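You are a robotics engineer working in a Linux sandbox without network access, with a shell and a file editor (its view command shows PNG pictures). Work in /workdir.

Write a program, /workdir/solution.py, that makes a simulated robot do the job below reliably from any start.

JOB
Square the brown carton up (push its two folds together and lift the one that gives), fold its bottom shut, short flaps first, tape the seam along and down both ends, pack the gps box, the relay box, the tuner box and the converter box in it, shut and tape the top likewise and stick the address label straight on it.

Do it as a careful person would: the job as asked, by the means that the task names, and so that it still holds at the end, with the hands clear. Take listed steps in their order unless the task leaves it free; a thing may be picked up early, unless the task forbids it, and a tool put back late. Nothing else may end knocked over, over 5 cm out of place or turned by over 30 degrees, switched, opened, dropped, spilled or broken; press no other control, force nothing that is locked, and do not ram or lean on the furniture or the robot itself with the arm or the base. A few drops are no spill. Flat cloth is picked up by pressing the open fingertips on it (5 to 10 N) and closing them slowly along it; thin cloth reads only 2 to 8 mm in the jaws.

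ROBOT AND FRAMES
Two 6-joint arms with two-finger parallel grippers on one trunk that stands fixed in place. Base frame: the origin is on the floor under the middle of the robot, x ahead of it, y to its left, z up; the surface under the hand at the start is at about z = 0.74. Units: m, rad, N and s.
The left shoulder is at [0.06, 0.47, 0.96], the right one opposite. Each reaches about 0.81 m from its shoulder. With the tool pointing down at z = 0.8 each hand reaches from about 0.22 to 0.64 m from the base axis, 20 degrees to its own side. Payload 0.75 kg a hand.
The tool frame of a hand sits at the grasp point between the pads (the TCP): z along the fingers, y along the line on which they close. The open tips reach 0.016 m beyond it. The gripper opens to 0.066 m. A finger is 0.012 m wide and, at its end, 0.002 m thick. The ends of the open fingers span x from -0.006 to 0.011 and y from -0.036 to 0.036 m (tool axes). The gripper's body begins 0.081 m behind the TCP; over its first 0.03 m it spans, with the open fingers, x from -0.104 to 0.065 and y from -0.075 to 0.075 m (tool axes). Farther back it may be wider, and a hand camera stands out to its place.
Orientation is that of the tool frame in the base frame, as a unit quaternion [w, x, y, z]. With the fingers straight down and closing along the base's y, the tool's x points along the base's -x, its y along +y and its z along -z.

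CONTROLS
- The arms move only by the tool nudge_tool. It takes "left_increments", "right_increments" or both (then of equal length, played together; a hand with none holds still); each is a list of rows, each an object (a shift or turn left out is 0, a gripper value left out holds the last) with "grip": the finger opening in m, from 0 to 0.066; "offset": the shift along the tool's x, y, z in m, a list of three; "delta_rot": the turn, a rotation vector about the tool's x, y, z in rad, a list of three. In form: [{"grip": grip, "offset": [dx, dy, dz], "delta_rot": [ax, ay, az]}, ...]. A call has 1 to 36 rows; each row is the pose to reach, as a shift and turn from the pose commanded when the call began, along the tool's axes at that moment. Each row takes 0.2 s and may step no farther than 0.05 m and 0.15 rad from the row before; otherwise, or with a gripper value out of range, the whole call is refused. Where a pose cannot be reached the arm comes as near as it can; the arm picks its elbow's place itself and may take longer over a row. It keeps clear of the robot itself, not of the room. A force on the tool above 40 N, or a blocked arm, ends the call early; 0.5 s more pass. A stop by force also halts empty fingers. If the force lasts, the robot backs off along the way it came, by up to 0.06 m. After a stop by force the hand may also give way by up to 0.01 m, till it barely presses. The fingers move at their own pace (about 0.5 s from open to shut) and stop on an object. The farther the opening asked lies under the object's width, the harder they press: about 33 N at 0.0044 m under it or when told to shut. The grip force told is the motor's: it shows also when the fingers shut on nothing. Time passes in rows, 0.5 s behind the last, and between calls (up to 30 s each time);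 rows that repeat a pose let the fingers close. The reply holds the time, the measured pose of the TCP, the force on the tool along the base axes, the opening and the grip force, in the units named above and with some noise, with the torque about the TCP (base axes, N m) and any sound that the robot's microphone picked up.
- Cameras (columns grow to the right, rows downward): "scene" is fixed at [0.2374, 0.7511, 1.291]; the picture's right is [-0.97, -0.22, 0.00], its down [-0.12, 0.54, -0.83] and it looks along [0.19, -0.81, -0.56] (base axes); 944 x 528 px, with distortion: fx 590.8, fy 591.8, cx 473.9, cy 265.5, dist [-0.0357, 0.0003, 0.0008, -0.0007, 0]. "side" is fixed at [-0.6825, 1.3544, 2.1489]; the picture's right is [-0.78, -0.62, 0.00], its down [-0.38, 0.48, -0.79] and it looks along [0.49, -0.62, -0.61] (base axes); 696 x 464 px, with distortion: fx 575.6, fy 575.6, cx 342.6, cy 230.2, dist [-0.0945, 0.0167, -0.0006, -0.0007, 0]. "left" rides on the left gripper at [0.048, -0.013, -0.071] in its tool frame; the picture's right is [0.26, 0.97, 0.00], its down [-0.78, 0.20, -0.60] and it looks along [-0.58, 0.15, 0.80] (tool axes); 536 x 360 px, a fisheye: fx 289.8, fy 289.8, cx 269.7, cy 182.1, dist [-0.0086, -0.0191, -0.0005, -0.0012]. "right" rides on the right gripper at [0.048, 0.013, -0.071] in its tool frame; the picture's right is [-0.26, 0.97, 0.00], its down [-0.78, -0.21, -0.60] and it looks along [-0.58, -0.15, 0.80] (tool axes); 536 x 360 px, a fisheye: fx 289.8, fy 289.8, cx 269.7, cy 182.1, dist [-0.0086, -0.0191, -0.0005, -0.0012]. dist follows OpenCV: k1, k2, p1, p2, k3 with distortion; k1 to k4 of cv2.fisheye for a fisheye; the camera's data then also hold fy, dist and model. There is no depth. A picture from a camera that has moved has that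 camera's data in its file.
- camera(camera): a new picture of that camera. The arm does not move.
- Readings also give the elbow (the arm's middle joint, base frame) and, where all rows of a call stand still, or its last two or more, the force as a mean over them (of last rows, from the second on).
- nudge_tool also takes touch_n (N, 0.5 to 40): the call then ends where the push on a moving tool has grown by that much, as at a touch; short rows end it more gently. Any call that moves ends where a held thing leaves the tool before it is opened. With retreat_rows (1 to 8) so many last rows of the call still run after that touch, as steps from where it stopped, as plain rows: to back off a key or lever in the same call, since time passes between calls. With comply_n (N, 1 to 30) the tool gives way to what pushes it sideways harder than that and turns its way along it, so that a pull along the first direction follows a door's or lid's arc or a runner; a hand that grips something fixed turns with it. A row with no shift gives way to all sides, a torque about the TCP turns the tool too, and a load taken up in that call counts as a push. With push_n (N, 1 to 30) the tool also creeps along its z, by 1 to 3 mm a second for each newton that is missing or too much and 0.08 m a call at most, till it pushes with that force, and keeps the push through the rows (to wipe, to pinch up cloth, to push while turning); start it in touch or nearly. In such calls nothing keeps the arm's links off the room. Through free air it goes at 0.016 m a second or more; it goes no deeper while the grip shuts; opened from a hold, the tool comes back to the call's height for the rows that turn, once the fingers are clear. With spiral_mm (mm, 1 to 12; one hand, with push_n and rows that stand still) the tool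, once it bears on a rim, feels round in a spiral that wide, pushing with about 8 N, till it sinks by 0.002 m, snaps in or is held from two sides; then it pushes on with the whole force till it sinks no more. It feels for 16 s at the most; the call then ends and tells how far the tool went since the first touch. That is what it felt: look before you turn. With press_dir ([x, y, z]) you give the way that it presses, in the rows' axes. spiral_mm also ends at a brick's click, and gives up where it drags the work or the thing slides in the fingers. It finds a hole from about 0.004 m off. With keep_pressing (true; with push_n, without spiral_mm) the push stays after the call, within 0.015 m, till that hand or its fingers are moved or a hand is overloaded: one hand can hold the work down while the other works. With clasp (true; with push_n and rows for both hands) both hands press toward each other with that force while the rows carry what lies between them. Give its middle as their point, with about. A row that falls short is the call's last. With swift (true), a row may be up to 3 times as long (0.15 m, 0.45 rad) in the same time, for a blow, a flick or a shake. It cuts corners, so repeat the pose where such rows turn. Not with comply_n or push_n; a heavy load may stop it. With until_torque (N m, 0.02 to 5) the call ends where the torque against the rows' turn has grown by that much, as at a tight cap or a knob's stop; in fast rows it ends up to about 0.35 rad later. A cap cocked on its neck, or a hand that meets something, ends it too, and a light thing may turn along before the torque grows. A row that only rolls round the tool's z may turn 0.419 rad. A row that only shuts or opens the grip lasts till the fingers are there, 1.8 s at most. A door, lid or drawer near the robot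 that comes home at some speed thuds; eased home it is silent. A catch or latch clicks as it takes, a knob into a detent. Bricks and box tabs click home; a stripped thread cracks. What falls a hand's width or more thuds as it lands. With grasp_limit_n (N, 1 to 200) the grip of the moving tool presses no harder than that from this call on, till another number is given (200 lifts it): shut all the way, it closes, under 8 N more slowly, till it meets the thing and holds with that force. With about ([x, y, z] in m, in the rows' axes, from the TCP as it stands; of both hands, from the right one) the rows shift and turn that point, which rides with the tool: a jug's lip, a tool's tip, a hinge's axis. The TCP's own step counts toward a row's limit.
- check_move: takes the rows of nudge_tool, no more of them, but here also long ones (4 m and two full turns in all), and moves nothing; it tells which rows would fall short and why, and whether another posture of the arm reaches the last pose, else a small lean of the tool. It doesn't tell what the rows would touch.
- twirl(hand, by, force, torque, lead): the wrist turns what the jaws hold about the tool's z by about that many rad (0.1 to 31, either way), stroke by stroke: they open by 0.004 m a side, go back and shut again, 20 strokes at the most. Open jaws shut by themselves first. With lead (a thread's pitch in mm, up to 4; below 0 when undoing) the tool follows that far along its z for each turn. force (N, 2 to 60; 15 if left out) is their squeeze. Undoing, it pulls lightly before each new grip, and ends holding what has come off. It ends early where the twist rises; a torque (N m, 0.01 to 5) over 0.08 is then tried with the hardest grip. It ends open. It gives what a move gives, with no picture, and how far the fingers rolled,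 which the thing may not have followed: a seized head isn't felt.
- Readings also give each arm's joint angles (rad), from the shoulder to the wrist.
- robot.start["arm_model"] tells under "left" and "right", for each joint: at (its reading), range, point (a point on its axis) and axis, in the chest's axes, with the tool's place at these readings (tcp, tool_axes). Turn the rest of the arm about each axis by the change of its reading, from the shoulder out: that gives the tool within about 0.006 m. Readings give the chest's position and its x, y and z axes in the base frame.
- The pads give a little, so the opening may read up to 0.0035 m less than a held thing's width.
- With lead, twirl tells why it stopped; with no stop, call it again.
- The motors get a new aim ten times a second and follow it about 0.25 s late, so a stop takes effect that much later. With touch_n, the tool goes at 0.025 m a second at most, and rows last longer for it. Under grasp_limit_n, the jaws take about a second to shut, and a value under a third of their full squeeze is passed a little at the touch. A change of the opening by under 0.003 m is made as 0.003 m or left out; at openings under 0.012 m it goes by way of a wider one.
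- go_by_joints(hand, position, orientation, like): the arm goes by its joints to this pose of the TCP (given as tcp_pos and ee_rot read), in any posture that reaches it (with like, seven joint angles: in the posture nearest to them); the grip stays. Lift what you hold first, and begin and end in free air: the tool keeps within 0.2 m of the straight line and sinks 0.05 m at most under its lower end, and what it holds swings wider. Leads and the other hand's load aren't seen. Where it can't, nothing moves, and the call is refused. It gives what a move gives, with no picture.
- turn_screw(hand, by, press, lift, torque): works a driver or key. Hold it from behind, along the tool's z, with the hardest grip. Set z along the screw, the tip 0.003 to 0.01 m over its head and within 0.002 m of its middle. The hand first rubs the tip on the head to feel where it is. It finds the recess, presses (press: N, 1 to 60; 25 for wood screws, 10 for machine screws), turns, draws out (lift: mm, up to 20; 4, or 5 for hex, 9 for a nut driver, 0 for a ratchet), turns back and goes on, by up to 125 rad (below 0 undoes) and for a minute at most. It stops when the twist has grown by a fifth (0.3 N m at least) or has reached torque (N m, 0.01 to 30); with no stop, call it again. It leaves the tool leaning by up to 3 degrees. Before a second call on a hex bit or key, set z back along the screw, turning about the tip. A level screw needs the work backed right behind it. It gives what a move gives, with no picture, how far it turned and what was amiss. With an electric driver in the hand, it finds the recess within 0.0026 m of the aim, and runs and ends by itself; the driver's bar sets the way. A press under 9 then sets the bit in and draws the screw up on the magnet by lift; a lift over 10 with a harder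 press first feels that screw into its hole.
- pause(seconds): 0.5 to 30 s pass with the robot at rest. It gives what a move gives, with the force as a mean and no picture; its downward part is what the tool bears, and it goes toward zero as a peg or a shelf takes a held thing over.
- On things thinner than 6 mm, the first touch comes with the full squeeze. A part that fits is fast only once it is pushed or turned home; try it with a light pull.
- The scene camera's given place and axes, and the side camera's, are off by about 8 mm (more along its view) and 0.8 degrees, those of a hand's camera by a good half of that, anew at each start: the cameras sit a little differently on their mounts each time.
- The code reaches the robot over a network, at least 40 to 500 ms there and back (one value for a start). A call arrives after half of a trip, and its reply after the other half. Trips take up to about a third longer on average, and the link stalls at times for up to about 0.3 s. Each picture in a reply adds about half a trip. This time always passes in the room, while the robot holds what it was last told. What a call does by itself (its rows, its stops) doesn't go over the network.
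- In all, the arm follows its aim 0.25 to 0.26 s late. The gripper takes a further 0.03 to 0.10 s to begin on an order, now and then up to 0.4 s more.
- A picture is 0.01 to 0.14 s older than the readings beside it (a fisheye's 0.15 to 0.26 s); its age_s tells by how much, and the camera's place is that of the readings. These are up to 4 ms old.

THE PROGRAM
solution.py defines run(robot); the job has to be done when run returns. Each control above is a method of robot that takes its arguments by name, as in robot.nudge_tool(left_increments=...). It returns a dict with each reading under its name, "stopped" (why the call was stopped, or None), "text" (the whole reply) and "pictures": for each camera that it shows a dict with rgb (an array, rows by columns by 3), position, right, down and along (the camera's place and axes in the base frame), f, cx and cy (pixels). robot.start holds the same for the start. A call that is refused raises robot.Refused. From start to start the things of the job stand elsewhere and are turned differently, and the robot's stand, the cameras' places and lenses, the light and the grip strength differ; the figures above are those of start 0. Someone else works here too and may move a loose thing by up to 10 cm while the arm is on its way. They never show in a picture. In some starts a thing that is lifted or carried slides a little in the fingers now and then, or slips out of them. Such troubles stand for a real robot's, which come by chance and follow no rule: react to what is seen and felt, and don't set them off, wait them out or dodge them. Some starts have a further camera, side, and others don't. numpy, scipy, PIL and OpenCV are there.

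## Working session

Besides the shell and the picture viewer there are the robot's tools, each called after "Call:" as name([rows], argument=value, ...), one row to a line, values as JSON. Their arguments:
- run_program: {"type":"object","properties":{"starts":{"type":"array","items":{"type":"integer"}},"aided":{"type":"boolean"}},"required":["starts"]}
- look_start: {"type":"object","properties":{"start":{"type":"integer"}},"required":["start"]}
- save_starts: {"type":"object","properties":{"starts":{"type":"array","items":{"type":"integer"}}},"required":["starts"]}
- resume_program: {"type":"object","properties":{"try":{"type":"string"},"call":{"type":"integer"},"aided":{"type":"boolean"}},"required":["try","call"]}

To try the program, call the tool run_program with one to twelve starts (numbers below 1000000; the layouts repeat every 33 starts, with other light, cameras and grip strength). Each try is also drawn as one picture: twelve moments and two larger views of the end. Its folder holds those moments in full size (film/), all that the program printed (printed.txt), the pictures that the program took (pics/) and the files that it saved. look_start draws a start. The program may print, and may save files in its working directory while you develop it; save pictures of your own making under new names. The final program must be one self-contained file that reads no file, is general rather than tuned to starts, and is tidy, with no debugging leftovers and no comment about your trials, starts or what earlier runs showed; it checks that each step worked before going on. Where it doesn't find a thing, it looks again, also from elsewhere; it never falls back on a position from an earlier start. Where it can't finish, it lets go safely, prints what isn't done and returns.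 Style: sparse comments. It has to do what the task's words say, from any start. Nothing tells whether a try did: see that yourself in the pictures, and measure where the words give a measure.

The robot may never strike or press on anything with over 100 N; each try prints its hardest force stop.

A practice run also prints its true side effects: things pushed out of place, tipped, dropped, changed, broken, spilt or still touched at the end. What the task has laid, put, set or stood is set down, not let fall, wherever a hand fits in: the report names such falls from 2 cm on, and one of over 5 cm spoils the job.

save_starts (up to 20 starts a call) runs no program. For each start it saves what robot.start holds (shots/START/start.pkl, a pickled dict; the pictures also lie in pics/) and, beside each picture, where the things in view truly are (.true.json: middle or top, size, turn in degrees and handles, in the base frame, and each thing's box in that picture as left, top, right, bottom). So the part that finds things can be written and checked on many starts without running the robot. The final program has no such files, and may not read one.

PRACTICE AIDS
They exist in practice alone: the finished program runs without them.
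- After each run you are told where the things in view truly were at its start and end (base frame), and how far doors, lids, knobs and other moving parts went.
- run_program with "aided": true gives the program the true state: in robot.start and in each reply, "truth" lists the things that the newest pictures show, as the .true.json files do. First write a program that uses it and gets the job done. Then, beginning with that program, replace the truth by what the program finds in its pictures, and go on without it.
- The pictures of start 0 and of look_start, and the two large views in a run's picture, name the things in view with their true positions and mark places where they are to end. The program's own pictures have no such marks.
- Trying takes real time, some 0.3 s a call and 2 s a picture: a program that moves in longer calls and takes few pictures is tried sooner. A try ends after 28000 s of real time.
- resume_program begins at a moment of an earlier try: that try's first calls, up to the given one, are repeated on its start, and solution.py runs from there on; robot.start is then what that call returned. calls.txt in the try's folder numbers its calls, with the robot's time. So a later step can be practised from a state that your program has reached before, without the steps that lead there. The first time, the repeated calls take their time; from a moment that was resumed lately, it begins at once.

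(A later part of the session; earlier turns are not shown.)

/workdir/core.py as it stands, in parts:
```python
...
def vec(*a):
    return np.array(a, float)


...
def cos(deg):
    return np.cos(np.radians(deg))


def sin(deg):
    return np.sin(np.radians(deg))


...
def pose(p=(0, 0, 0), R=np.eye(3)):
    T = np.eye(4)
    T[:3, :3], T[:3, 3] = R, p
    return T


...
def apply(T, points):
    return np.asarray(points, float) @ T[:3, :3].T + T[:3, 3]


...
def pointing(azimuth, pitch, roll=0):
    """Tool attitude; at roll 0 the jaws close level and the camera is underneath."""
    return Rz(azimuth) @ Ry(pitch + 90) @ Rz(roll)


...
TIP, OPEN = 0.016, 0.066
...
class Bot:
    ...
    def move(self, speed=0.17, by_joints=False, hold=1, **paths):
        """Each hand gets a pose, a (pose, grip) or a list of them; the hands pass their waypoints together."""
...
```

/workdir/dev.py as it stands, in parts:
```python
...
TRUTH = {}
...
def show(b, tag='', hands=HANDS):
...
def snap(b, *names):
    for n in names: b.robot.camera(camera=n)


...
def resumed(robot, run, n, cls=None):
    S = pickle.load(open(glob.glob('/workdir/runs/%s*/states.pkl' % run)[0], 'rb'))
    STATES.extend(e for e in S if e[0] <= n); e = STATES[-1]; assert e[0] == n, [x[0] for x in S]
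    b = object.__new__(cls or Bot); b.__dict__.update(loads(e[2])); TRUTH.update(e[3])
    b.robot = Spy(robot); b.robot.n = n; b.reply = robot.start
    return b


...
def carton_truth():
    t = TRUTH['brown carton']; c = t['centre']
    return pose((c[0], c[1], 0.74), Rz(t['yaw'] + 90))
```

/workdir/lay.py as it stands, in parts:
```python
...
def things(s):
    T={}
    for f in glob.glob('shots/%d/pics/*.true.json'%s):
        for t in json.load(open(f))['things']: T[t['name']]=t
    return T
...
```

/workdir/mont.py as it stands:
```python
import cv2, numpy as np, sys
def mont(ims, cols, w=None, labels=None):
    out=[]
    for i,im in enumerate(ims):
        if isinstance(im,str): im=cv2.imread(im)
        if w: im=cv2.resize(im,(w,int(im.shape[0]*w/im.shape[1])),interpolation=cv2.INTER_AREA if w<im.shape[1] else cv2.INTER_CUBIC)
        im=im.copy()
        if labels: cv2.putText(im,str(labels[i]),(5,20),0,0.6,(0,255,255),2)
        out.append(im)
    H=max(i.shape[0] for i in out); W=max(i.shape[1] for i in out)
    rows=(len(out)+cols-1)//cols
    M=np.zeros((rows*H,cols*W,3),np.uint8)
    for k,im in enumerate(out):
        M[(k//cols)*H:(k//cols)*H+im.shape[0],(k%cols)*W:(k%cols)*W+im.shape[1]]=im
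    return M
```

```bash
cd /workdir && ls && cat core.py
```

```text
an1.py
ba0.py
ba1.py
ba2.py
ba3.py
cam.py
core.py
dev.py
dry.py
e1.py
e2.py
e3.py
e4.py
kin.py
lay.py
lib0.py
lib1.py
mk
mont.py
pics
pv.py
runs
shots
solution.py
start0
v
import cv2
import numpy as np
from numpy.linalg import norm
from scipy.spatial.transform import Rotation

HANDS = ("left", "right")
UP = np.array([0.0, 0.0, 1.0])


class Failed(Exception):
    pass


# ---------------------------------------------------------------- geometry

def vec(*a):
    return np.array(a, float)


def unit(v):
    return v / norm(v, axis=-1, keepdims=True)


def wrap(deg, period=360):
    return (deg + period / 2) % period - period / 2


def cos(deg):
    return np.cos(np.radians(deg))


def sin(deg):
    return np.sin(np.radians(deg))


def rot(v):
    return cv2.Rodrigues(np.asarray(v, float))[0]


def rotvec(R):
    return Rotation.from_matrix(R).as_rotvec()


def Rx(deg):
    c, s = cos(deg), sin(deg)
    return np.array([[1, 0, 0], [0, c, -s], [0, s, c]])


def Ry(deg):
    c, s = cos(deg), sin(deg)
    return np.array([[c, 0, s], [0, 1, 0], [-s, 0, c]])


def Rz(deg):
    c, s = cos(deg), sin(deg)
    return np.array([[c, -s, 0], [s, c, 0], [0, 0, 1]])


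def pose(p=(0, 0, 0), R=np.eye(3)):
    T = np.eye(4)
    T[:3, :3], T[:3, 3] = R, p
    return T


def inv(T):
    return pose(-T[:3, :3].T @ T[:3, 3], T[:3, :3].T)


def apply(T, points):
    return np.asarray(points, float) @ T[:3, :3].T + T[:3, 3]


def shifted(T, d):
    return pose(T[:3, 3] + d, T[:3, :3])


def heading(v):
    return np.degrees(np.arctan2(v[1], v[0]))


def blend(A, B, t):
    Ra = A[:3, :3]
    return pose(A[:3, 3] * (1 - t) + B[:3, 3] * t, Ra @ rot(rotvec(Ra.T @ B[:3, :3]) * t))


def gap(A, B):
    return norm(A[:3, 3] - B[:3, 3]), norm(rotvec(A[:3, :3].T @ B[:3, :3]))


def pointing(azimuth, pitch, roll=0):
    """Tool attitude; at roll 0 the jaws close level and the camera is underneath."""
    return Rz(azimuth) @ Ry(pitch + 90) @ Rz(roll)


def tips_at(p, R, side=0.0):
    """Tool pose that puts the finger ends, or a point `side` along the jaws from them, at p."""
    return pose(p - R @ vec(0, side, TIP), R)


# -------------------------------------------------------------- kinematics

SIDE = {"left": -1, "right": 1}
SHOULDER = {"left": vec(0.06, 0.47, 0.96), "right": vec(0.06, -0.47, 0.96)}
UPPER, FORE, HAND = np.hypot(0.3, 0.05955), 0.3, 0.1997
CRANK = np.arctan2(0.05955, 0.3)
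LOW = vec(-3.05, -1.81, 0.04, -3.05, -1.83, -3.05)
HIGH = vec(3.05, 1.22, 3.10, 3.05, 2.19, 3.05)
TIP, OPEN = 0.016, 0.066
# Where the soft joints come to rest beside their aim: under gravity, and by friction.
SAG = vec(0, 0.013, 0.011, 0, -0.002, 0)
DRAG = vec(0.0022, 0.0095, 0.008, 0.002, 0.004, 0.003)


def forward(hand, q):
    s, d = SIDE[hand], np.degrees(q)
    waist = Rz(s * d[0])
    elbow = SHOULDER[hand] + UPPER * waist @ vec(np.sin(q[1] + CRANK), 0, np.cos(q[1] + CRANK))
    fore = waist @ Ry(d[1] + d[2] - 90)
    R = fore @ Rx(s * d[3]) @ Ry(d[4]) @ Rx(s * d[5]) @ Ry(90)
    return pose(elbow + FORE * fore[:, 0] + HAND * R[:, 2], R)


def inverse(hand, T, flip=1):
    s, R = SIDE[hand], T[:3, :3]
    w = T[:3, 3] - HAND * R[:, 2] - SHOULDER[hand]
    d = norm(w)
    if not 0.08 < d < UPPER + FORE - 0.002:
        return None
    yaw = np.arctan2(w[1], w[0])
    q1 = np.arccos(w[2] / d) - np.arccos((UPPER ** 2 + d * d - FORE ** 2) / (2 * UPPER * d)) - CRANK
    q2 = np.pi + CRANK - np.arccos((UPPER ** 2 + FORE ** 2 - d * d) / (2 * UPPER * FORE))
    M = (Rz(np.degrees(yaw)) @ Ry(np.degrees(q1 + q2) - 90)).T @ R @ Ry(-90)
    return vec(s * yaw, q1, q2, s * np.arctan2(flip * M[1, 0], -flip * M[2, 0]),
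               flip * np.arccos(np.clip(M[0, 0], -1, 1)), s * np.arctan2(flip * M[0, 1], flip * M[0, 2]))


class Arm:
    """One arm. Poses are true ones: the readings corrected by `offsets` and `shift`."""

    def __init__(self, hand):
        self.hand = hand
        self.offsets, self.shift = np.zeros(6), np.zeros(3)
        self.trim, self.slip = np.zeros(6), np.zeros(6)
        self.mount = self.read = self.aim = self.sent = self.width = self.force = None

    def true_pose(self, q):
        return shifted(forward(self.hand, q + self.offsets), self.shift)

    def joints(self, T):
        q = inverse(self.hand, shifted(T, -self.shift))
        if q is None:
            return None
        q = q - self.offsets
        return q if np.all(q > LOW + 0.02) and np.all(q < HIGH - 0.02) else None

    def need(self, T):
        q = self.joints(T)
        if q is None:
            raise Failed("the %s hand cannot reach %s" % (self.hand, T[:3, 3].round(3)))
        return q

    @property
    def at(self):
        return self.true_pose(self.read)

    @property
    def goal(self):
        return self.true_pose(self.aim)

    @property
    def lag(self):
        return self.goal[:3, 3] - self.at[:3, 3]

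    def command(self, q):
        self.slip = np.clip(self.slip + (q - self.aim) / 0.004, -1, 1)
        self.aim = q
        return forward(self.hand, q - SAG + DRAG * self.slip + self.trim)


class Bot:
    def __init__(self, robot):
        self.robot = robot
        self.arm = {h: Arm(h) for h in HANDS}
        self.left, self.right = self.arm["left"], self.arm["right"]
        self.take(robot.start)
        for h in HANDS:
            self.sync(h)

    def take(self, reply):
        self.reply = reply
        for h, arm in self.arm.items():
            arm.read = np.delete(reply[h + "_joint angles"], 2)
            arm.width = reply[h + "_gripper_width"]
            arm.force = np.array(reply[h + "_ft_force"])

    def sync(self, hand):
        """Rows count from the commanded pose, so give the arm a known one where it stands."""
        arm = self.arm[hand]
        arm.aim, arm.slip, arm.trim = arm.read, np.zeros(6), np.zeros(6)
        arm.sent = arm.command(arm.read)
        x, y, z, w = Rotation.from_matrix(arm.sent[:3, :3]).as_quat().tolist()
        self.take(self.robot.go_by_joints(hand=hand, position=arm.sent[:3, 3].tolist(), orientation=[w, x, y, z],
                                          like=np.insert(arm.read, 2, 0).tolist()))

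    def play(self, rows):
        """rows: for each hand, equally many (joints, grip)."""
        for first in range(0, len(next(iter(rows.values()))), 36):
            call = {}
            for h, part in rows.items():
                arm, base = self.arm[h], inv(self.arm[h].sent)
                call[h + "_increments"] = out = []
                for q, grip in part[first:first + 36]:
                    arm.sent = arm.command(q)
                    step = base @ arm.sent
                    out.append({"offset": step[:3, 3].tolist(), "delta_rot": rotvec(step[:3, :3]).tolist()})
                    if grip is not None:
                        out[-1]["grip"] = float(grip)
            self.take(self.robot.nudge_tool(**call))
            why = self.reply["stopped"] or next((k for k in self.reply if "out of reach" in k), None)
            if why:
                for h in rows:
                    self.sync(h)
                raise Failed(why)

    def move(self, speed=0.17, by_joints=False, hold=1, **paths):
        """Each hand gets a pose, a (pose, grip) or a list of them; the hands pass their waypoints together."""
        paths = {h: [w if isinstance(w, tuple) else (w, None) for w in (p if isinstance(p, list) else [p])]
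                 for h, p in paths.items()}
        rows = {h: [] for h in paths}
        last = {h: self.arm[h].aim for h in paths}
        for k in range(max(map(len, paths.values()))):
            ends = {h: p[min(k, len(p) - 1)] for h, p in paths.items()}
            legs = {h: self.leg(self.arm[h], last[h], T, by_joints) for h, (T, _) in ends.items()}
            n = max(self.rows_needed(self.arm[h], leg, speed) for h, leg in legs.items())
            for h, leg in legs.items():
                rows[h] += [(leg((i + 1) / n), ends[h][1]) for i in range(n)]
                last[h] = rows[h][-1][0]
        self.play({h: r + r[-1:] * hold for h, r in rows.items()})

    @staticmethod
    def leg(arm, q0, T, by_joints):
        q1, T0 = arm.need(T), arm.true_pose(q0)
        if by_joints:
            return lambda t: q0 + (q1 - q0) * t
        return lambda t: arm.need(blend(T0, T, t))

    @staticmethod
    def rows_needed(arm, leg, speed):
        qs = [leg(t) for t in np.linspace(0, 1, 7)]
        Ts = [forward(arm.hand, q) for q in qs]
        far, turn = 6 * np.max([gap(a, b) for a, b in zip(Ts, Ts[1:])], axis=0)
        swing = 6 * np.abs(np.diff(qs, axis=0)).max()
        if swing > 6 * 2.5:
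            raise Failed("the %s wrist would pass its limit" % arm.hand)
        return max(1, int(np.ceil(max(far / (0.2 * speed), turn / 0.11, swing / 0.2) - 0.05)))

    def settle(self, *hands, tol=0.001):
        """In free air, trim away what is left between aim and reading."""
        for _ in range(2):
            arms = [self.arm[h] for h in hands if norm(self.arm[h].lag) > tol]
            for arm in arms:
                arm.trim = np.clip(arm.trim + 0.8 * (arm.aim - arm.read), -0.03, 0.03)
            if arms:
                self.play({arm.hand: [(arm.aim, None)] * 2 for arm in arms})
```

```bash
cd /workdir && cat dev.py && cat e4.py && cat mk && cat dry.py && cat pv.py
```

```text
# ------------------------------------------------------------ development only
import pickle, glob, traceback
np.set_printoptions(precision=4, suppress=True, linewidth=200)
CAL34 = {'left': (vec(1.5, 1.2, -2.2, 15., -17.3, 32.) / 1000, vec(0, 0.0005, 0.0016)),
         'right': (vec(-1.8, -2.4, -1.8, -12.8, 7.9, 40.7) / 1000, vec(0, 0.002, -0.0016))}
TRUTH = {}
STATES = []


import io
class Pk(pickle.Pickler):
    def persistent_id(s, o): return o.__name__ if isinstance(o, type) and globals().get(o.__name__) is o and o.__module__ == __name__ else None
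class Upk(pickle.Unpickler):
    def persistent_load(s, n): return globals()[n]
def dumps(o):
    f = io.BytesIO(); Pk(f, 2).dump(o); return f.getvalue()
def loads(d): return Upk(io.BytesIO(d)).load()


class Spy:
    def __init__(s, robot):
        s.r, s.start, s.Refused, s.n, s.t = robot, robot.start, robot.Refused, 0, 0
        s.note(robot.start)

    def note(s, r):
        for t in r.get('truth', []): TRUTH[t['name']] = t
        s.fresh = r.get('truth', [])
        s.t = r.get('t', s.t)

    def __getattr__(s, k):
        def call(**kw):
            r = getattr(s.r, k)(**kw); s.n += 1; s.note(r)
            extra = {k: v for k, v in r.items() if k not in s.start and 'allow a turn' not in k and 'mean' not in k and 'so far' not in k}
            if extra and k == 'nudge_tool': print('EXTRA', extra)
            return r
        return call


def short(name):
    return ''.join('k' if w == 'back' else w[0] for w in name.split()[2:])


def show(b, tag='', hands=HANDS):
    o = '%s [%d t%.0f]' % (tag, b.robot.n, b.robot.t)
    for h in hands:
        a = b.arm[h]; o += ' %s lag%s F%s' % (h[0], (a.lag * 1000).round().astype(int), a.force.round().astype(int))
    T = sorted(b.robot.fresh, key=lambda t: t['name'])
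    o += ' | ' + ' '.join('%s=%.0f' % (short(t['name']), t['now']) for t in T if 'now' in t and abs(t['now']) > 1.5 and short(t['name']) not in ('kw',))
    print(o, *['%s y%s t%s' % (t['centre'], t['yaw'], t['tilt']) for t in T if t['name'] == 'brown carton'])
    r = b.robot; b.robot = None; rep = b.reply; b.reply = None
    STATES.append((r.n, tag, dumps(b.__dict__), dict(TRUTH))); b.robot, b.reply = r, rep


def snap(b, *names):
    for n in names: b.robot.camera(camera=n)


def fresh(robot, cls=None):
    b = (cls or Bot)(Spy(robot))
    for h in HANDS: b.arm[h].offsets, b.arm[h].shift = CAL34[h]
    return b


def resumed(robot, run, n, cls=None):
    S = pickle.load(open(glob.glob('/workdir/runs/%s*/states.pkl' % run)[0], 'rb'))
    STATES.extend(e for e in S if e[0] <= n); e = STATES[-1]; assert e[0] == n, [x[0] for x in S]
    b = object.__new__(cls or Bot); b.__dict__.update(loads(e[2])); TRUTH.update(e[3])
    b.robot = Spy(robot); b.robot.n = n; b.reply = robot.start
    return b


def safe(f):
    def run(robot):
        try: f(robot)
        except Exception: print(traceback.format_exc()[-500:])
        finally: pickle.dump(STATES, open('states.pkl', 'wb'))
    return run


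def carton_truth():
    t = TRUTH['brown carton']; c = t['centre']
    return pose((c[0], c[1], 0.74), Rz(t['yaw'] + 90))
def fold(a, push=0.0): return vec(0, -0.11 - 0.15 * cos(a) + push, 0.0035 + 0.15 * sin(a))
def edge(p, R, x=-0.006): return pose(p - R @ vec(x, 0, TIP), R)
@safe
def run(robot):
    b = resumed(robot, '029', 8); snap(b, 'scene')
    C = carton_truth()
    RR = pointing(90, 80)
    def L(y, z, p=72): return C @ edge(vec(0, y, z), pointing(-90, p))
    def Rt(p): return C @ edge(p, RR)
    b.move(left=(L(0.118, 0.05), 0), right=(Rt(vec(0, -0.27, 0.05)), 0)); show(b, 'above')
    b.move(left=L(0.118, 0.015), right=Rt(vec(0, -0.27, 0.015))); show(b, 'low')
    b.move(speed=0.03, left=L(0.118, 0.001), right=Rt(vec(0, -0.27, 0.000))); show(b, 'table')
    zl = apply(b.left.at, (-0.006, 0, TIP))[2]; zr = apply(b.right.at, (-0.006, 0, TIP))[2]; print(zl, zr)
    dz = zr - 0.74 - 0.012 * cos(80)
    for e in (0.0,):
        o = vec(0, 0, dz + e)
        b.move(speed=0.03, right=Rt(fold(2, -0.008) + o)); b.settle('right', tol=0.0005); show(b, 'hover')
        b.move(speed=0.03, right=Rt(fold(2, 0.016) + o)); show(b, 'preload'); print(apply(b.right.at, (-0.006, 0, TIP))[2] - dz)
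        for a, p in ((10, 16), (20, 14), (20, 18), (20, 22), (25, 22), (30, 22), (35, 22), (40, 22), (45, 20)):
            b.move(speed=0.04, right=Rt(fold(a, p / 1000) + o)); show(b, 'arc %d %d' % (a, p))
            if TRUTH['brown carton left wall']['now'] > 10: break
    snap(b, 'right')
#!/bin/bash
cat core.py dev.py $@ > solution.py
# kinematic dry run of solution.py:  dry.py [run call]
import sys,pickle,glob,runpy,numpy as np,os
G=runpy.run_path('/workdir/solution.py'); globals().update(G)
class Fake:
    class Refused(Exception): pass
    def __init__(s):
        s.start=pickle.load(open('/workdir/shots/1/start.pkl','rb')); s.t=0
        import lay; s.truth=list(lay.things(1).values())
        s.q={h:np.delete(s.start[h+'_joint angles'],2) for h in HANDS}; s.g={h:0.066 for h in HANDS}
        s.cmd={h:forward(h,s.q[h]) for h in HANDS}
        if len(sys.argv)>2:
            e=[e for e in pickle.load(open(glob.glob('/workdir/runs/%s*/states.pkl'%sys.argv[1])[0],'rb')) if e[0]<=int(sys.argv[2])][-1]
            d=loads(e[2]); s.truth=list(e[3].values())
            for h in HANDS: s.q[h]=d['arm'][h].read; s.cmd[h]=d['arm'][h].sent
        s.start=s.reply()
    def reply(s):
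        r=dict(s.start); r.update(t=s.t,truth=s.truth,stopped=None)
        for h in HANDS: r[h+'_joint angles']=np.insert(s.q[h],2,0).tolist(); r[h+'_gripper_width']=s.g[h]
        return r
    def go(s,h,T):
        c=[inverse(h,T,f) for f in (1,-1)]
        if c[0] is None: print('DRY out of reach',h,T[:3,3]); return
        q=min(c,key=lambda q:np.abs(q-s.q[h]).sum())+SAG
        if np.abs(q-s.q[h]).max()>0.3: print('DRY jump',h,s.q[h],q)
        if abs(q[4])<0.2: print('DRY near singular',h,q)
        s.q[h]=q; s.cmd[h]=T
    def go_by_joints(s,hand,position,orientation,like):
        w,x,y,z=orientation; s.go(hand,pose(position,Rotation.from_quat([x,y,z,w]).as_matrix())); s.t+=1; return s.reply()
    def nudge_tool(s,**k):
        for h in HANDS:
            rows=k.get(h+'_increments'); T0=s.cmd[h]
            for r in rows or []:
                T=T0@pose(r['offset'],rot(r['delta_rot'])); d=gap(T,s.cmd[h])
                if d[0]>0.05 or d[1]>0.15: print('DRY row too long',h,d)
                s.go(h,T); s.g[h]=r.get('grip',s.g[h])
            if rows: n=len(rows)
        s.t+=n*0.2+0.7; return s.reply()
    def camera(s,**k): return s.reply()
    def pause(s,**k): return s.reply()
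f=Fake(); os.chdir('/tmp'); run(f)
import sys,glob,os
from mont import *
# usage: pv.py [run|-] first last cols width
run=sys.argv[1] if len(sys.argv)>1 and sys.argv[1]!='-' else sorted(glob.glob('runs/*'))[-1]
if not run.startswith('runs'): run=sorted(glob.glob('runs/%s*'%run))[-1]
f=sorted(glob.glob(run+'/pics/*.png')); f=[x for x in f if '/000_' not in x]
if len(sys.argv)>6: f=[x for x in f if any(k in x.split('/')[-1] for k in sys.argv[6].split(','))]
a=int(sys.argv[2]) if len(sys.argv)>2 else 0; b=int(sys.argv[3]) if len(sys.argv)>3 else 12
c=int(sys.argv[4]) if len(sys.argv)>4 else 3; w=int(sys.argv[5]) if len(sys.argv)>5 else 536
print(run,len(f)); f=f[a:b]
cv2.imwrite('v/a.png',mont(f,c,w,[x.split('/')[-1][:-4] for x in f]))
```

View /workdir/start0/pics/000_scene.png

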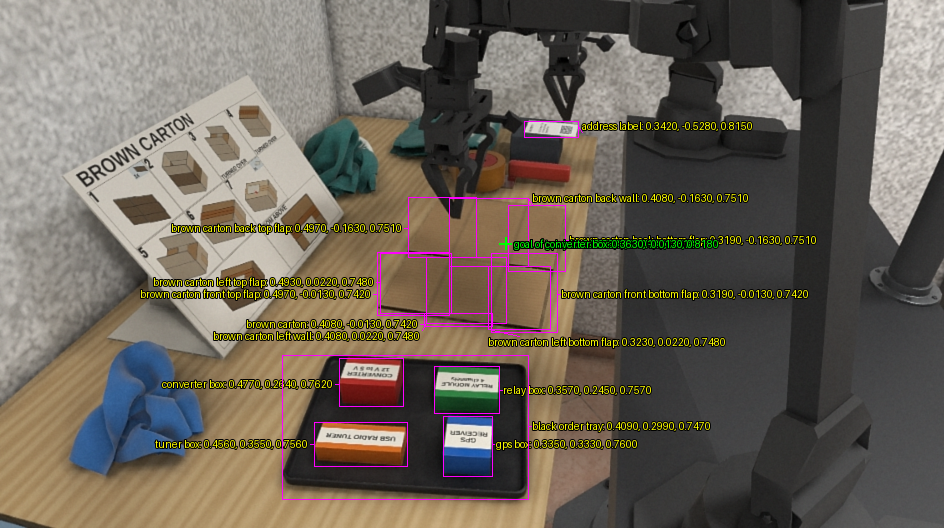

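```bash
cd /workdir && ls runs | tail -40 && cat runs/032*/printed.txt | cut -c1-220 && cat runs/017*/printed.txt | cut -c1-250 | head -40; cat lay.py cam.py mont.py; ls start0 start0/pics
```

```text
003_start0
004_start0
005_start0
006_start0
007_start0
008_start0
009_start0
010_start0
011_start0
012_start29
013_start29
014_start0
014_start8
015_start29
016_start0
017_start0
018_start0
019_start0
020_start0
021_start0
022_start0
023_start0
024_start0
025_start0
026_start0
026_start34
026_start68
027_start34
028_start34
029_start34
030_start34
031_start34
032_start34
above [10 t13] l lag[-1 -2  2] F[ 4 -3 -1] r lag[1 0 2] F[ 4  2 -2] | lw=2 [0.411, 0.049, 0.742] y-89.0 t0
low [11 t14] l lag[ 0 -2  2] F[-1  0  2] r lag[0 0 0] F[2 0 2] | lw=2 [0.411, 0.049, 0.742] y-89.0 t0
table [12 t16] l lag[ 1 -3 -5] F[-11  10  21] r lag[ 0 -4 -5] F[-2  2  8] | lw=2 [0.411, 0.049, 0.742] y-89.0 t0
0.7457714458501329 0.7445971784532784
hover [15 t19] l lag[ 0 -3 -6] F[-11  10  23] r lag[-2 -1 -1] F[ 2  1 -2] | lw=2 [0.411, 0.049, 0.742] y-89.0 t0
preload [16 t20] l lag[ 0 -3 -6] F[-12  11  22] r lag[-4  0 -4] F[-3 -2  1] | lw=2 [0.411, 0.05, 0.742] y-89.0 t0
0.7527017434245845
arc 10 16 [17 t22] l lag[ 0 -3 -6] F[-13  11  22] r lag[-3 -1  0] F[-1 -1 -2] | lw=2 [0.411, 0.05, 0.742] y-89.0 t0
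arc 20 14 [18 t23] l lag[ 0 -3 -6] F[-12  11  23] r lag[-2  0  0] F[ 0 -1 -2] | lw=2 [0.411, 0.05, 0.742] y-89.0 t0
arc 20 18 [19 t24] l lag[ 0 -3 -6] F[-12  11  22] r lag[-3 -1 -4] F[-3 -1 -1] | lw=2 [0.411, 0.05, 0.742] y-89.0 t0
arc 20 22 [20 t25] l lag[ 0 -3 -6] F[-11  11  23] r lag[-3 -1 -4] F[-3 -2  1] | lw=2 [0.411, 0.05, 0.742] y-89.0 t0
arc 25 22 [21 t26] l lag[ 0 -3 -6] F[-11  10  23] r lag[-2  0 -1] F[ 0  0 -3] | lw=2 [0.411, 0.05, 0.742] y-89.0 t0
arc 30 22 [22 t28] l lag[ 0 -3 -6] F[-11  10  23] r lag[-2  0  0] F[ 0  0 -2] | lw=2 [0.411, 0.05, 0.742] y-89.0 t0
arc 35 22 [23 t29] l lag[ 0 -3 -6] F[-12   9  22] r lag[-2  0  1] F[ 0  0 -2] | lw=2 [0.411, 0.05, 0.742] y-89.0 t0
arc 40 22 [24 t30] l lag[ 0 -3 -6] F[-12  10  24] r lag[-2 -1  1] F[ 0  0 -3] | lw=2 [0.411, 0.05, 0.742] y-89.0 t0
arc 45 20 [25 t31] l lag[ 0 -3 -6] F[-12  10  22] r lag[-2  0  1] F[ 0  0 -3] | lw=2 [0.411, 0.05, 0.742] y-89.0 t0
  l t 7.9 p [0.4105 0.1135 0.7599] err [ 2.5 -0.4  0.7] rerr [-0.2 -0.1  0. ] F [-4.4, 4.4, 4.9] w 0.0
  r t 7.9 p [ 0.4072 -0.2906  0.7594] err [-0.8 -0.7 -0.8] rerr [-0.4  0.1 -0.1] F [-1.5, -0.5, 1.7] w 0.0
  l t 9.2 p [0.4116 0.1102 0.7599] err [3.6 1.3 0.7] rerr [-0.2 -0.1  0.3] F [-3.5, 4.3, 3.5] w 0.0
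  r t 9.2 p [ 0.4108 -0.2845  0.7603] err [2.8 0.4 0.1] rerr [ 0.1 -0.3 -0.1] F [-2.7, -1.3, 1.4] w 0.0
     > kw=178.0 lw=2.0 [([0.408, -0.013, 0.742], -90.0, 0)]
  l t 10.6 p [0.4122 0.1067 0.76  ] err [4.2 2.8 0.8] rerr [0.1 0.  0.1] F [-2.9, 3.9, 1.5] w 0.0
  r t 10.6 p [ 0.4109 -0.2806  0.7603] err [ 2.9 -0.7  0.1] rerr [ 0.1 -0.1 -0.3] F [-3.8, -2.6, 2.3] w 0.0
     > kw=178.0 lw=2.0 [([0.408, -0.011, 0.742], -90.0, 0)]
  l t 11.9 p [0.4143 0.1057 0.7599] err [6.3 6.8 0.7] rerr [ 0.3 -0.1  0.6] F [-3.3, 6.8, 5.0] w 0.0
  r t 11.9 p [ 0.412 -0.281  0.76 ] err [ 4.  -6.1 -0.2] rerr [-0.1 -0.  -0.7] F [-2.2, -4.7, 1.8] w 0.0
     > kw=178.0 lw=2.0 [([0.408, -0.012, 0.742], -90.0, 0)]
  r t 13.4 p [ 0.4124 -0.2804  0.7694] err [ 4.4 -5.5 -2.8] rerr [-0.2  0.  -0.6] F [1.4, -2.9, -3.2] w 0.0
     > kw=178.0 lw=2.0 [([0.408, -0.012, 0.744], -90.0, 1)]
  r t 15.2 p [ 0.4114 -0.2796  0.781 ] err [ 3.4 -5.7 -3.2] rerr [-0.2  0.2 -0.5] F [-0.7, -3.9, -3.9] w 0.0
     > kw=178.0 lw=2.0 [([0.408, -0.012, 0.748], -90.0, 3)]
  r t 16.9 p [ 0.4122 -0.2784  0.7933] err [ 4.2 -6.5 -2.9] rerr [-0.3  0.1 -0.6] F [-0.3, -2.6, -3.3] w 0.0
     > kw=178.0 lw=2.0 [([0.408, -0.012, 0.751], -90.0, 5)]
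  r t 18.6 p [ 0.4117 -0.2767  0.8053] err [ 3.7 -7.8 -2.9] rerr [-0.4  0.2 -0.6] F [0.4, -2.9, -2.9] w 0.0
     > kw=178.0 lw=2.0 [([0.408, -0.012, 0.755], -90.0, 7)]
  r t 20.4 p [ 0.4124 -0.2744  0.8185] err [ 4.4 -9.5 -1.7] rerr [-0.4  0.1 -0.8] F [-1.1, -5.0, -3.6] w 0.0
     > kw=178.0 lw=2.0 [([0.408, -0.011, 0.759], -90.0, 9)]
  r t 22.2 p [ 0.4146 -0.2718  0.8296] err [  6.6 -11.9  -2.6] rerr [-0.5 -0.1 -1.2] F [-0.7, -6.7, -1.9] w 0.0
     > kw=178.0 lw=2.0 [([0.408, -0.011, 0.762], -90.0, 11)]
  r t 24.9 p [ 0.4187 -0.2686  0.8406] err [ 10.7 -18.7  -1.6] rerr [-0.8 -0.1 -2. ] F [1.2, -9.7, -1.7] w 0.0
     > kw=178.0 lw=2.0 rw=2.0 [([0.408, -0.01, 0.765], -90.0, 12)]
  r t 26.6 p [ 0.4209 -0.2653  0.8499] err [ 12.9 -25.4  -2.3] rerr [-1.2 -0.1 -2.6] F [-0.2, -10.4, -0.2] w 0.0
     > kw=178.0 lw=2.0 rw=2.0 [([0.409, -0.009, 0.768], -90.0, 14)]
  r t 28.4 p [ 0.4249 -0.2601  0.8605] err [ 16.9 -30.2  -1.7] rerr [-1.3 -0.4 -3.1] F [-0.1, -13.4, 0.7] w 0.0
     > kw=171.2 lw=8.8 rw=8.8 [([0.412, -0.009, 0.766], -89.0, 13)]
  r t 30.1 p [ 0.4127 -0.2275  0.8708] err [ 4.7 -7.6 -1.4] rerr [-0.6 -0.1 -0.7] F [-0.3, -3.8, -2.6] w 0.0
     > kw=132.2 lw=47.8 rw=47.8 [([0.409, -0.013, 0.743], -90.0, 1)]
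  r t 31.8 p [ 0.4114 -0.2177  0.8799] err [ 3.4 -7.8 -2.3] rerr [-0.6  0.1 -0.6] F [0.5, -3.1, -1.9] w 0.0
     > kw=127.6 lw=52.4 rw=52.4 [([0.409, -0.013, 0.744], -90.0, 1)]
import json,glob
from kin import *
def things(s):
    T={}
    for f in glob.glob('shots/%d/pics/*.true.json'%s):
        for t in json.load(open(f))['things']: T[t['name']]=t
    return T
if __name__=='__main__':
  for s in range(33):
    T=things(s); o='%2d '%s
    for n in ['brown carton','red tape gun','label feeder','black order tray','carton leaflet']:
        t=T.get(n); o+=' | '+('%.3f %.3f %4.0f'%(t['centre'][0],t['centre'][1],t['yaw']) if t else '-')
    print(o)
  print(list(things(0)))
  for n in ['red tape gun','label feeder','carton leaflet']: print(things(0)[n])
import json
from kin import *
class Cam:
    def __init__(s,d,img=None):
        s.p=np.array(d['position'],float); M=np.column_stack([d['right'],d['down'],d['along']]); U,_,V=np.linalg.svd(M); s.R=U@V
        s.f=np.array([d['f'],d.get('fy',d['f'])]); s.c=np.array([d['cx'],d['cy']]); s.k=np.array(d['dist'],float); s.fish=d['model']=='fisheye'; s.img=img
    def proj(s,P):
        X=(np.asarray(P,float)-s.p)@s.R; r=np.hypot(X[...,0],X[...,1])+1e-12; k=s.k
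        if s.fish:
            t=np.arctan2(r,X[...,2]); t=np.minimum(t,1.35); t2=t*t; u=X[...,:2]*(t*(1+t2*(k[0]+t2*(k[1]+t2*(k[2]+t2*k[3]))))/r)[...,None]
        else:
            x,y=X[...,0]/X[...,2],X[...,1]/X[...,2]; r2=x*x+y*y; g=1+r2*(k[0]+r2*(k[1]+r2*k[4]))
            u=np.stack([x*g+2*k[2]*x*y+k[3]*(r2+2*x*x),y*g+k[2]*(r2+2*y*y)+2*k[3]*x*y],-1)
        return u*s.f+s.c
    def ray(s,uv):
        u=(np.asarray(uv,float)-s.c)/s.f; k=s.k
        if s.fish:
            r=np.hypot(u[...,0],u[...,1])+1e-12; t=r.copy()
            for _ in range(10): t2=t*t; t=r/(1+t2*(k[0]+t2*(k[1]+t2*(k[2]+t2*k[3]))))
            d=np.concatenate([u*(np.sin(t)/r)[...,None],np.cos(t)[...,None]],-1)
        else:
            x=u.copy()
            for _ in range(8):
                r2=(x*x).sum(-1); a,b=x[...,0],x[...,1]
                x=(u-np.stack([2*k[2]*a*b+k[3]*(r2+2*a*a),k[2]*(r2+2*b*b)+2*k[3]*a*b],-1))/(1+r2*(k[0]+r2*(k[1]+r2*k[4])))[...,None]
            d=np.concatenate([x,np.ones(x.shape[:-1]+(1,))],-1); d/=np.linalg.norm(d,axis=-1,keepdims=True)
        return d@s.R.T
    def at_z(s,uv,z):
        d=s.ray(uv); return s.p+d*((z-s.p[2])/d[...,2])[...,None]
    def rect(s,o,u,v,w,h,res):
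        i,j=np.meshgrid(np.arange(int(w/res)),np.arange(int(h/res)))
        P=np.asarray(o)+i[...,None]*res*np.asarray(u,float)+j[...,None]*res*np.asarray(v,float)
        m=s.proj(P).astype(np.float32); return cv2.remap(s.img,m[...,0],m[...,1],cv2.INTER_CUBIC)
def load(f):
    f=f.replace('.png',''); return Cam(json.load(open(f+'.json')),cv2.imread(f+'.png'))
import cv2, numpy as np, sys
def mont(ims, cols, w=None, labels=None):
    out=[]
    for i,im in enumerate(ims):
        if isinstance(im,str): im=cv2.imread(im)
        if w: im=cv2.resize(im,(w,int(im.shape[0]*w/im.shape[1])),interpolation=cv2.INTER_AREA if w<im.shape[1] else cv2.INTER_CUBIC)
        im=im.copy()
        if labels: cv2.putText(im,str(labels[i]),(5,20),0,0.6,(0,255,255),2)
        out.append(im)
    H=max(i.shape[0] for i in out); W=max(i.shape[1] for i in out)
    rows=(len(out)+cols-1)//cols
    M=np.zeros((rows*H,cols*W,3),np.uint8)
    for k,im in enumerate(out):
        M[(k//cols)*H:(k//cols)*H+im.shape[0],(k%cols)*W:(k%cols)*W+im.shape[1]]=im
    return M
start0:
pics

start0/pics:
000_left.json
000_left.png
000_right.json
000_right.png
000_scene.json
000_scene.png
000_side.json
000_side.png
```

```bash
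cd /workdir && ls v | head -100; python3 -c "
from lay import *
T=things(0)
for n,t in T.items(): print(n,{k:v for k,v in t.items() if k not in('name','box')})
" | cut -c1-420
```

```text
a.png
a1.png
b.png
m0.png
m1.png
m2.png
brown carton {'centre': [0.408, -0.013, 0.742], 'size': [0.22, 0.101, 0.004], 'yaw': -90.0, 'tilt': 0, 'foot_top_z': [0.74, 0.743]}
gps box {'centre': [0.335, 0.333, 0.76], 'size': [0.056, 0.052, 0.032], 'yaw': -81.0, 'tilt': 0, 'foot_top_z': [0.744, 0.776]}
brown carton inside {'top': [0.363, -0.013, 0.818], 'size': [0.208, 0.138], 'yaw': -90.0}
relay box {'centre': [0.357, 0.245, 0.757], 'size': [0.052, 0.078, 0.026], 'yaw': -81.0, 'tilt': 0, 'foot_top_z': [0.744, 0.77]}
tuner box {'centre': [0.456, 0.355, 0.756], 'size': [0.036, 0.098, 0.024], 'yaw': -81.0, 'tilt': 0, 'foot_top_z': [0.744, 0.768]}
converter box {'centre': [0.477, 0.264, 0.762], 'size': [0.046, 0.07, 0.036], 'yaw': -81.0, 'tilt': 0, 'foot_top_z': [0.744, 0.78]}
address label {'centre': [0.342, -0.528, 0.815], 'size': [0.076, 0.114, 0.0], 'yaw': -90.0, 'tilt': 0, 'foot_top_z': [0.814, 0.816]}
black order tray {'centre': [0.409, 0.299, 0.747], 'size': [0.2, 0.27, 0.014], 'yaw': -81.0, 'tilt': 0, 'foot_top_z': [0.74, 0.754]}
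brown carton front bottom flap {'centre': [0.319, -0.013, 0.742], 'handles': [[0.289, 0.023, 0.742]], 'moves': 'turns', 'axis': [0.0, 1.0, 0.0], 'pivot': [0.357, -0.013, 0.742], 'now': 0.0, 'shut_open': [90.0, 0.0]}
brown carton left wall {'centre': [0.408, 0.022, 0.748], 'moves': 'turns', 'axis': [-1.0, 0.0, 0.0], 'pivot': [0.408, -0.053, 0.749], 'now': 2.0, 'shut_open': [90.0, 0.0]}
brown carton left bottom flap {'centre': [0.323, 0.022, 0.748], 'handles': [[0.293, -0.002, 0.749]], 'moves': 'turns', 'axis': [0.0, -1.0, 0.03], 'pivot': [0.361, 0.022, 0.748], 'now': 0.0, 'shut_open': [90.0, 0.0]}
brown carton back bottom flap {'centre': [0.319, -0.163, 0.751], 'handles': [[0.289, -0.199, 0.751]], 'moves': 'turns', 'axis': [0.0, -1.0, 0.0], 'pivot': [0.357, -0.163, 0.751], 'now': 0.0, 'shut_open': [90.0, 0.0]}
brown carton left top flap {'centre': [0.493, 0.022, 0.748], 'handles': [[0.523, 0.022, 0.748]], 'moves': 'turns', 'axis': [0.0, 1.0, -0.03], 'pivot': [0.455, 0.022, 0.748], 'now': 0.0, 'shut_open': [90.0, 0.0]}
brown carton back wall {'centre': [0.408, -0.163, 0.751], 'moves': 'turns', 'axis': [-1.0, 0.0, 0.0], 'pivot': [0.408, -0.273, 0.749], 'now': 178.0, 'shut_open': [90.0, 0.0]}
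brown carton front top flap {'centre': [0.497, -0.013, 0.742], 'handles': [[0.527, -0.013, 0.742]], 'moves': 'turns', 'axis': [0.0, -1.0, 0.0], 'pivot': [0.459, -0.013, 0.742], 'now': 0.0, 'shut_open': [90.0, 0.0]}
brown carton back top flap {'centre': [0.497, -0.163, 0.751], 'handles': [[0.527, -0.163, 0.751]], 'moves': 'turns', 'axis': [0.0, 1.0, 0.0], 'pivot': [0.459, -0.163, 0.751], 'now': 0.0, 'shut_open': [90.0, 0.0]}
```

```bash
cd /workdir && cat > e4.py <<'EOF'
def fold(a, push=0.0): return vec(0, -0.11 - 0.15 * cos(a) + push, 0.0035 + 0.15 * sin(a))
def edge(p, R, x=-0.006): return pose(p - R @ vec(x, 0, TIP), R)
@safe
def run(robot):
    b = resumed(robot, '029', 8); snap(b, 'scene')
    C = carton_truth()
    RR = pointing(90, 72)
    def L(y, z, p=72): return C @ edge(vec(0, y, z), pointing(-90, p))
    def Rt(p): return C @ edge(p, RR)
    b.move(left=(L(0.118, 0.05), 0), right=(Rt(vec(0, -0.27, 0.05)), 0)); show(b, 'above')
    b.move(left=L(0.118, 0.015), right=Rt(vec(0, -0.27, 0.015))); show(b, 'low')
    b.move(speed=0.03, left=L(0.118, 0.004), right=Rt(vec(0, -0.27, 0.003))); show(b, 'table')
    def z(): print(apply(b.left.at, (-0.006, 0, TIP)), apply(b.right.at, (-0.006, 0, TIP)))
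    z()
    b.move(speed=0.03, left=L(0.10, 0.003), right=Rt(vec(0, -0.245, 0.001))); show(b, 'preload'); z()
    for a, p in ((10, 16), (20, 16), (20, 22), (20, 28), (30, 28), (35, 28), (40, 28), (45, 28)):
        b.move(speed=0.04, hold=5, right=Rt(fold(a, p / 1000))); show(b, 'arc %d %d' % (a, p)); z(); print(TRUTH['brown carton left wall']['now'])
        if a == 20 and p == 16: snap(b, 'right', 'left')
        if TRUTH['brown carton left wall']['now'] > 10: break
    snap(b, 'right')
EOF
./mk e4.py; python3 dry.py 029 8 | grep -v lag | head
```

```text
[0.4065 0.1699 0.7384] [ 0.4127 -0.2236  0.7377]
[0.4089 0.1479 0.7403] [ 0.4164 -0.1947  0.7385]
[0.4089 0.1479 0.7403] [ 0.4182 -0.1898  0.7756]
2.0
[0.4089 0.1479 0.7403] [ 0.4178 -0.1832  0.801 ]
2.0
[0.4089 0.1479 0.7403] [ 0.4153 -0.1786  0.7932]
2.0
[0.4089 0.1479 0.7403] [ 0.4149 -0.1728  0.7924]
2.0
```

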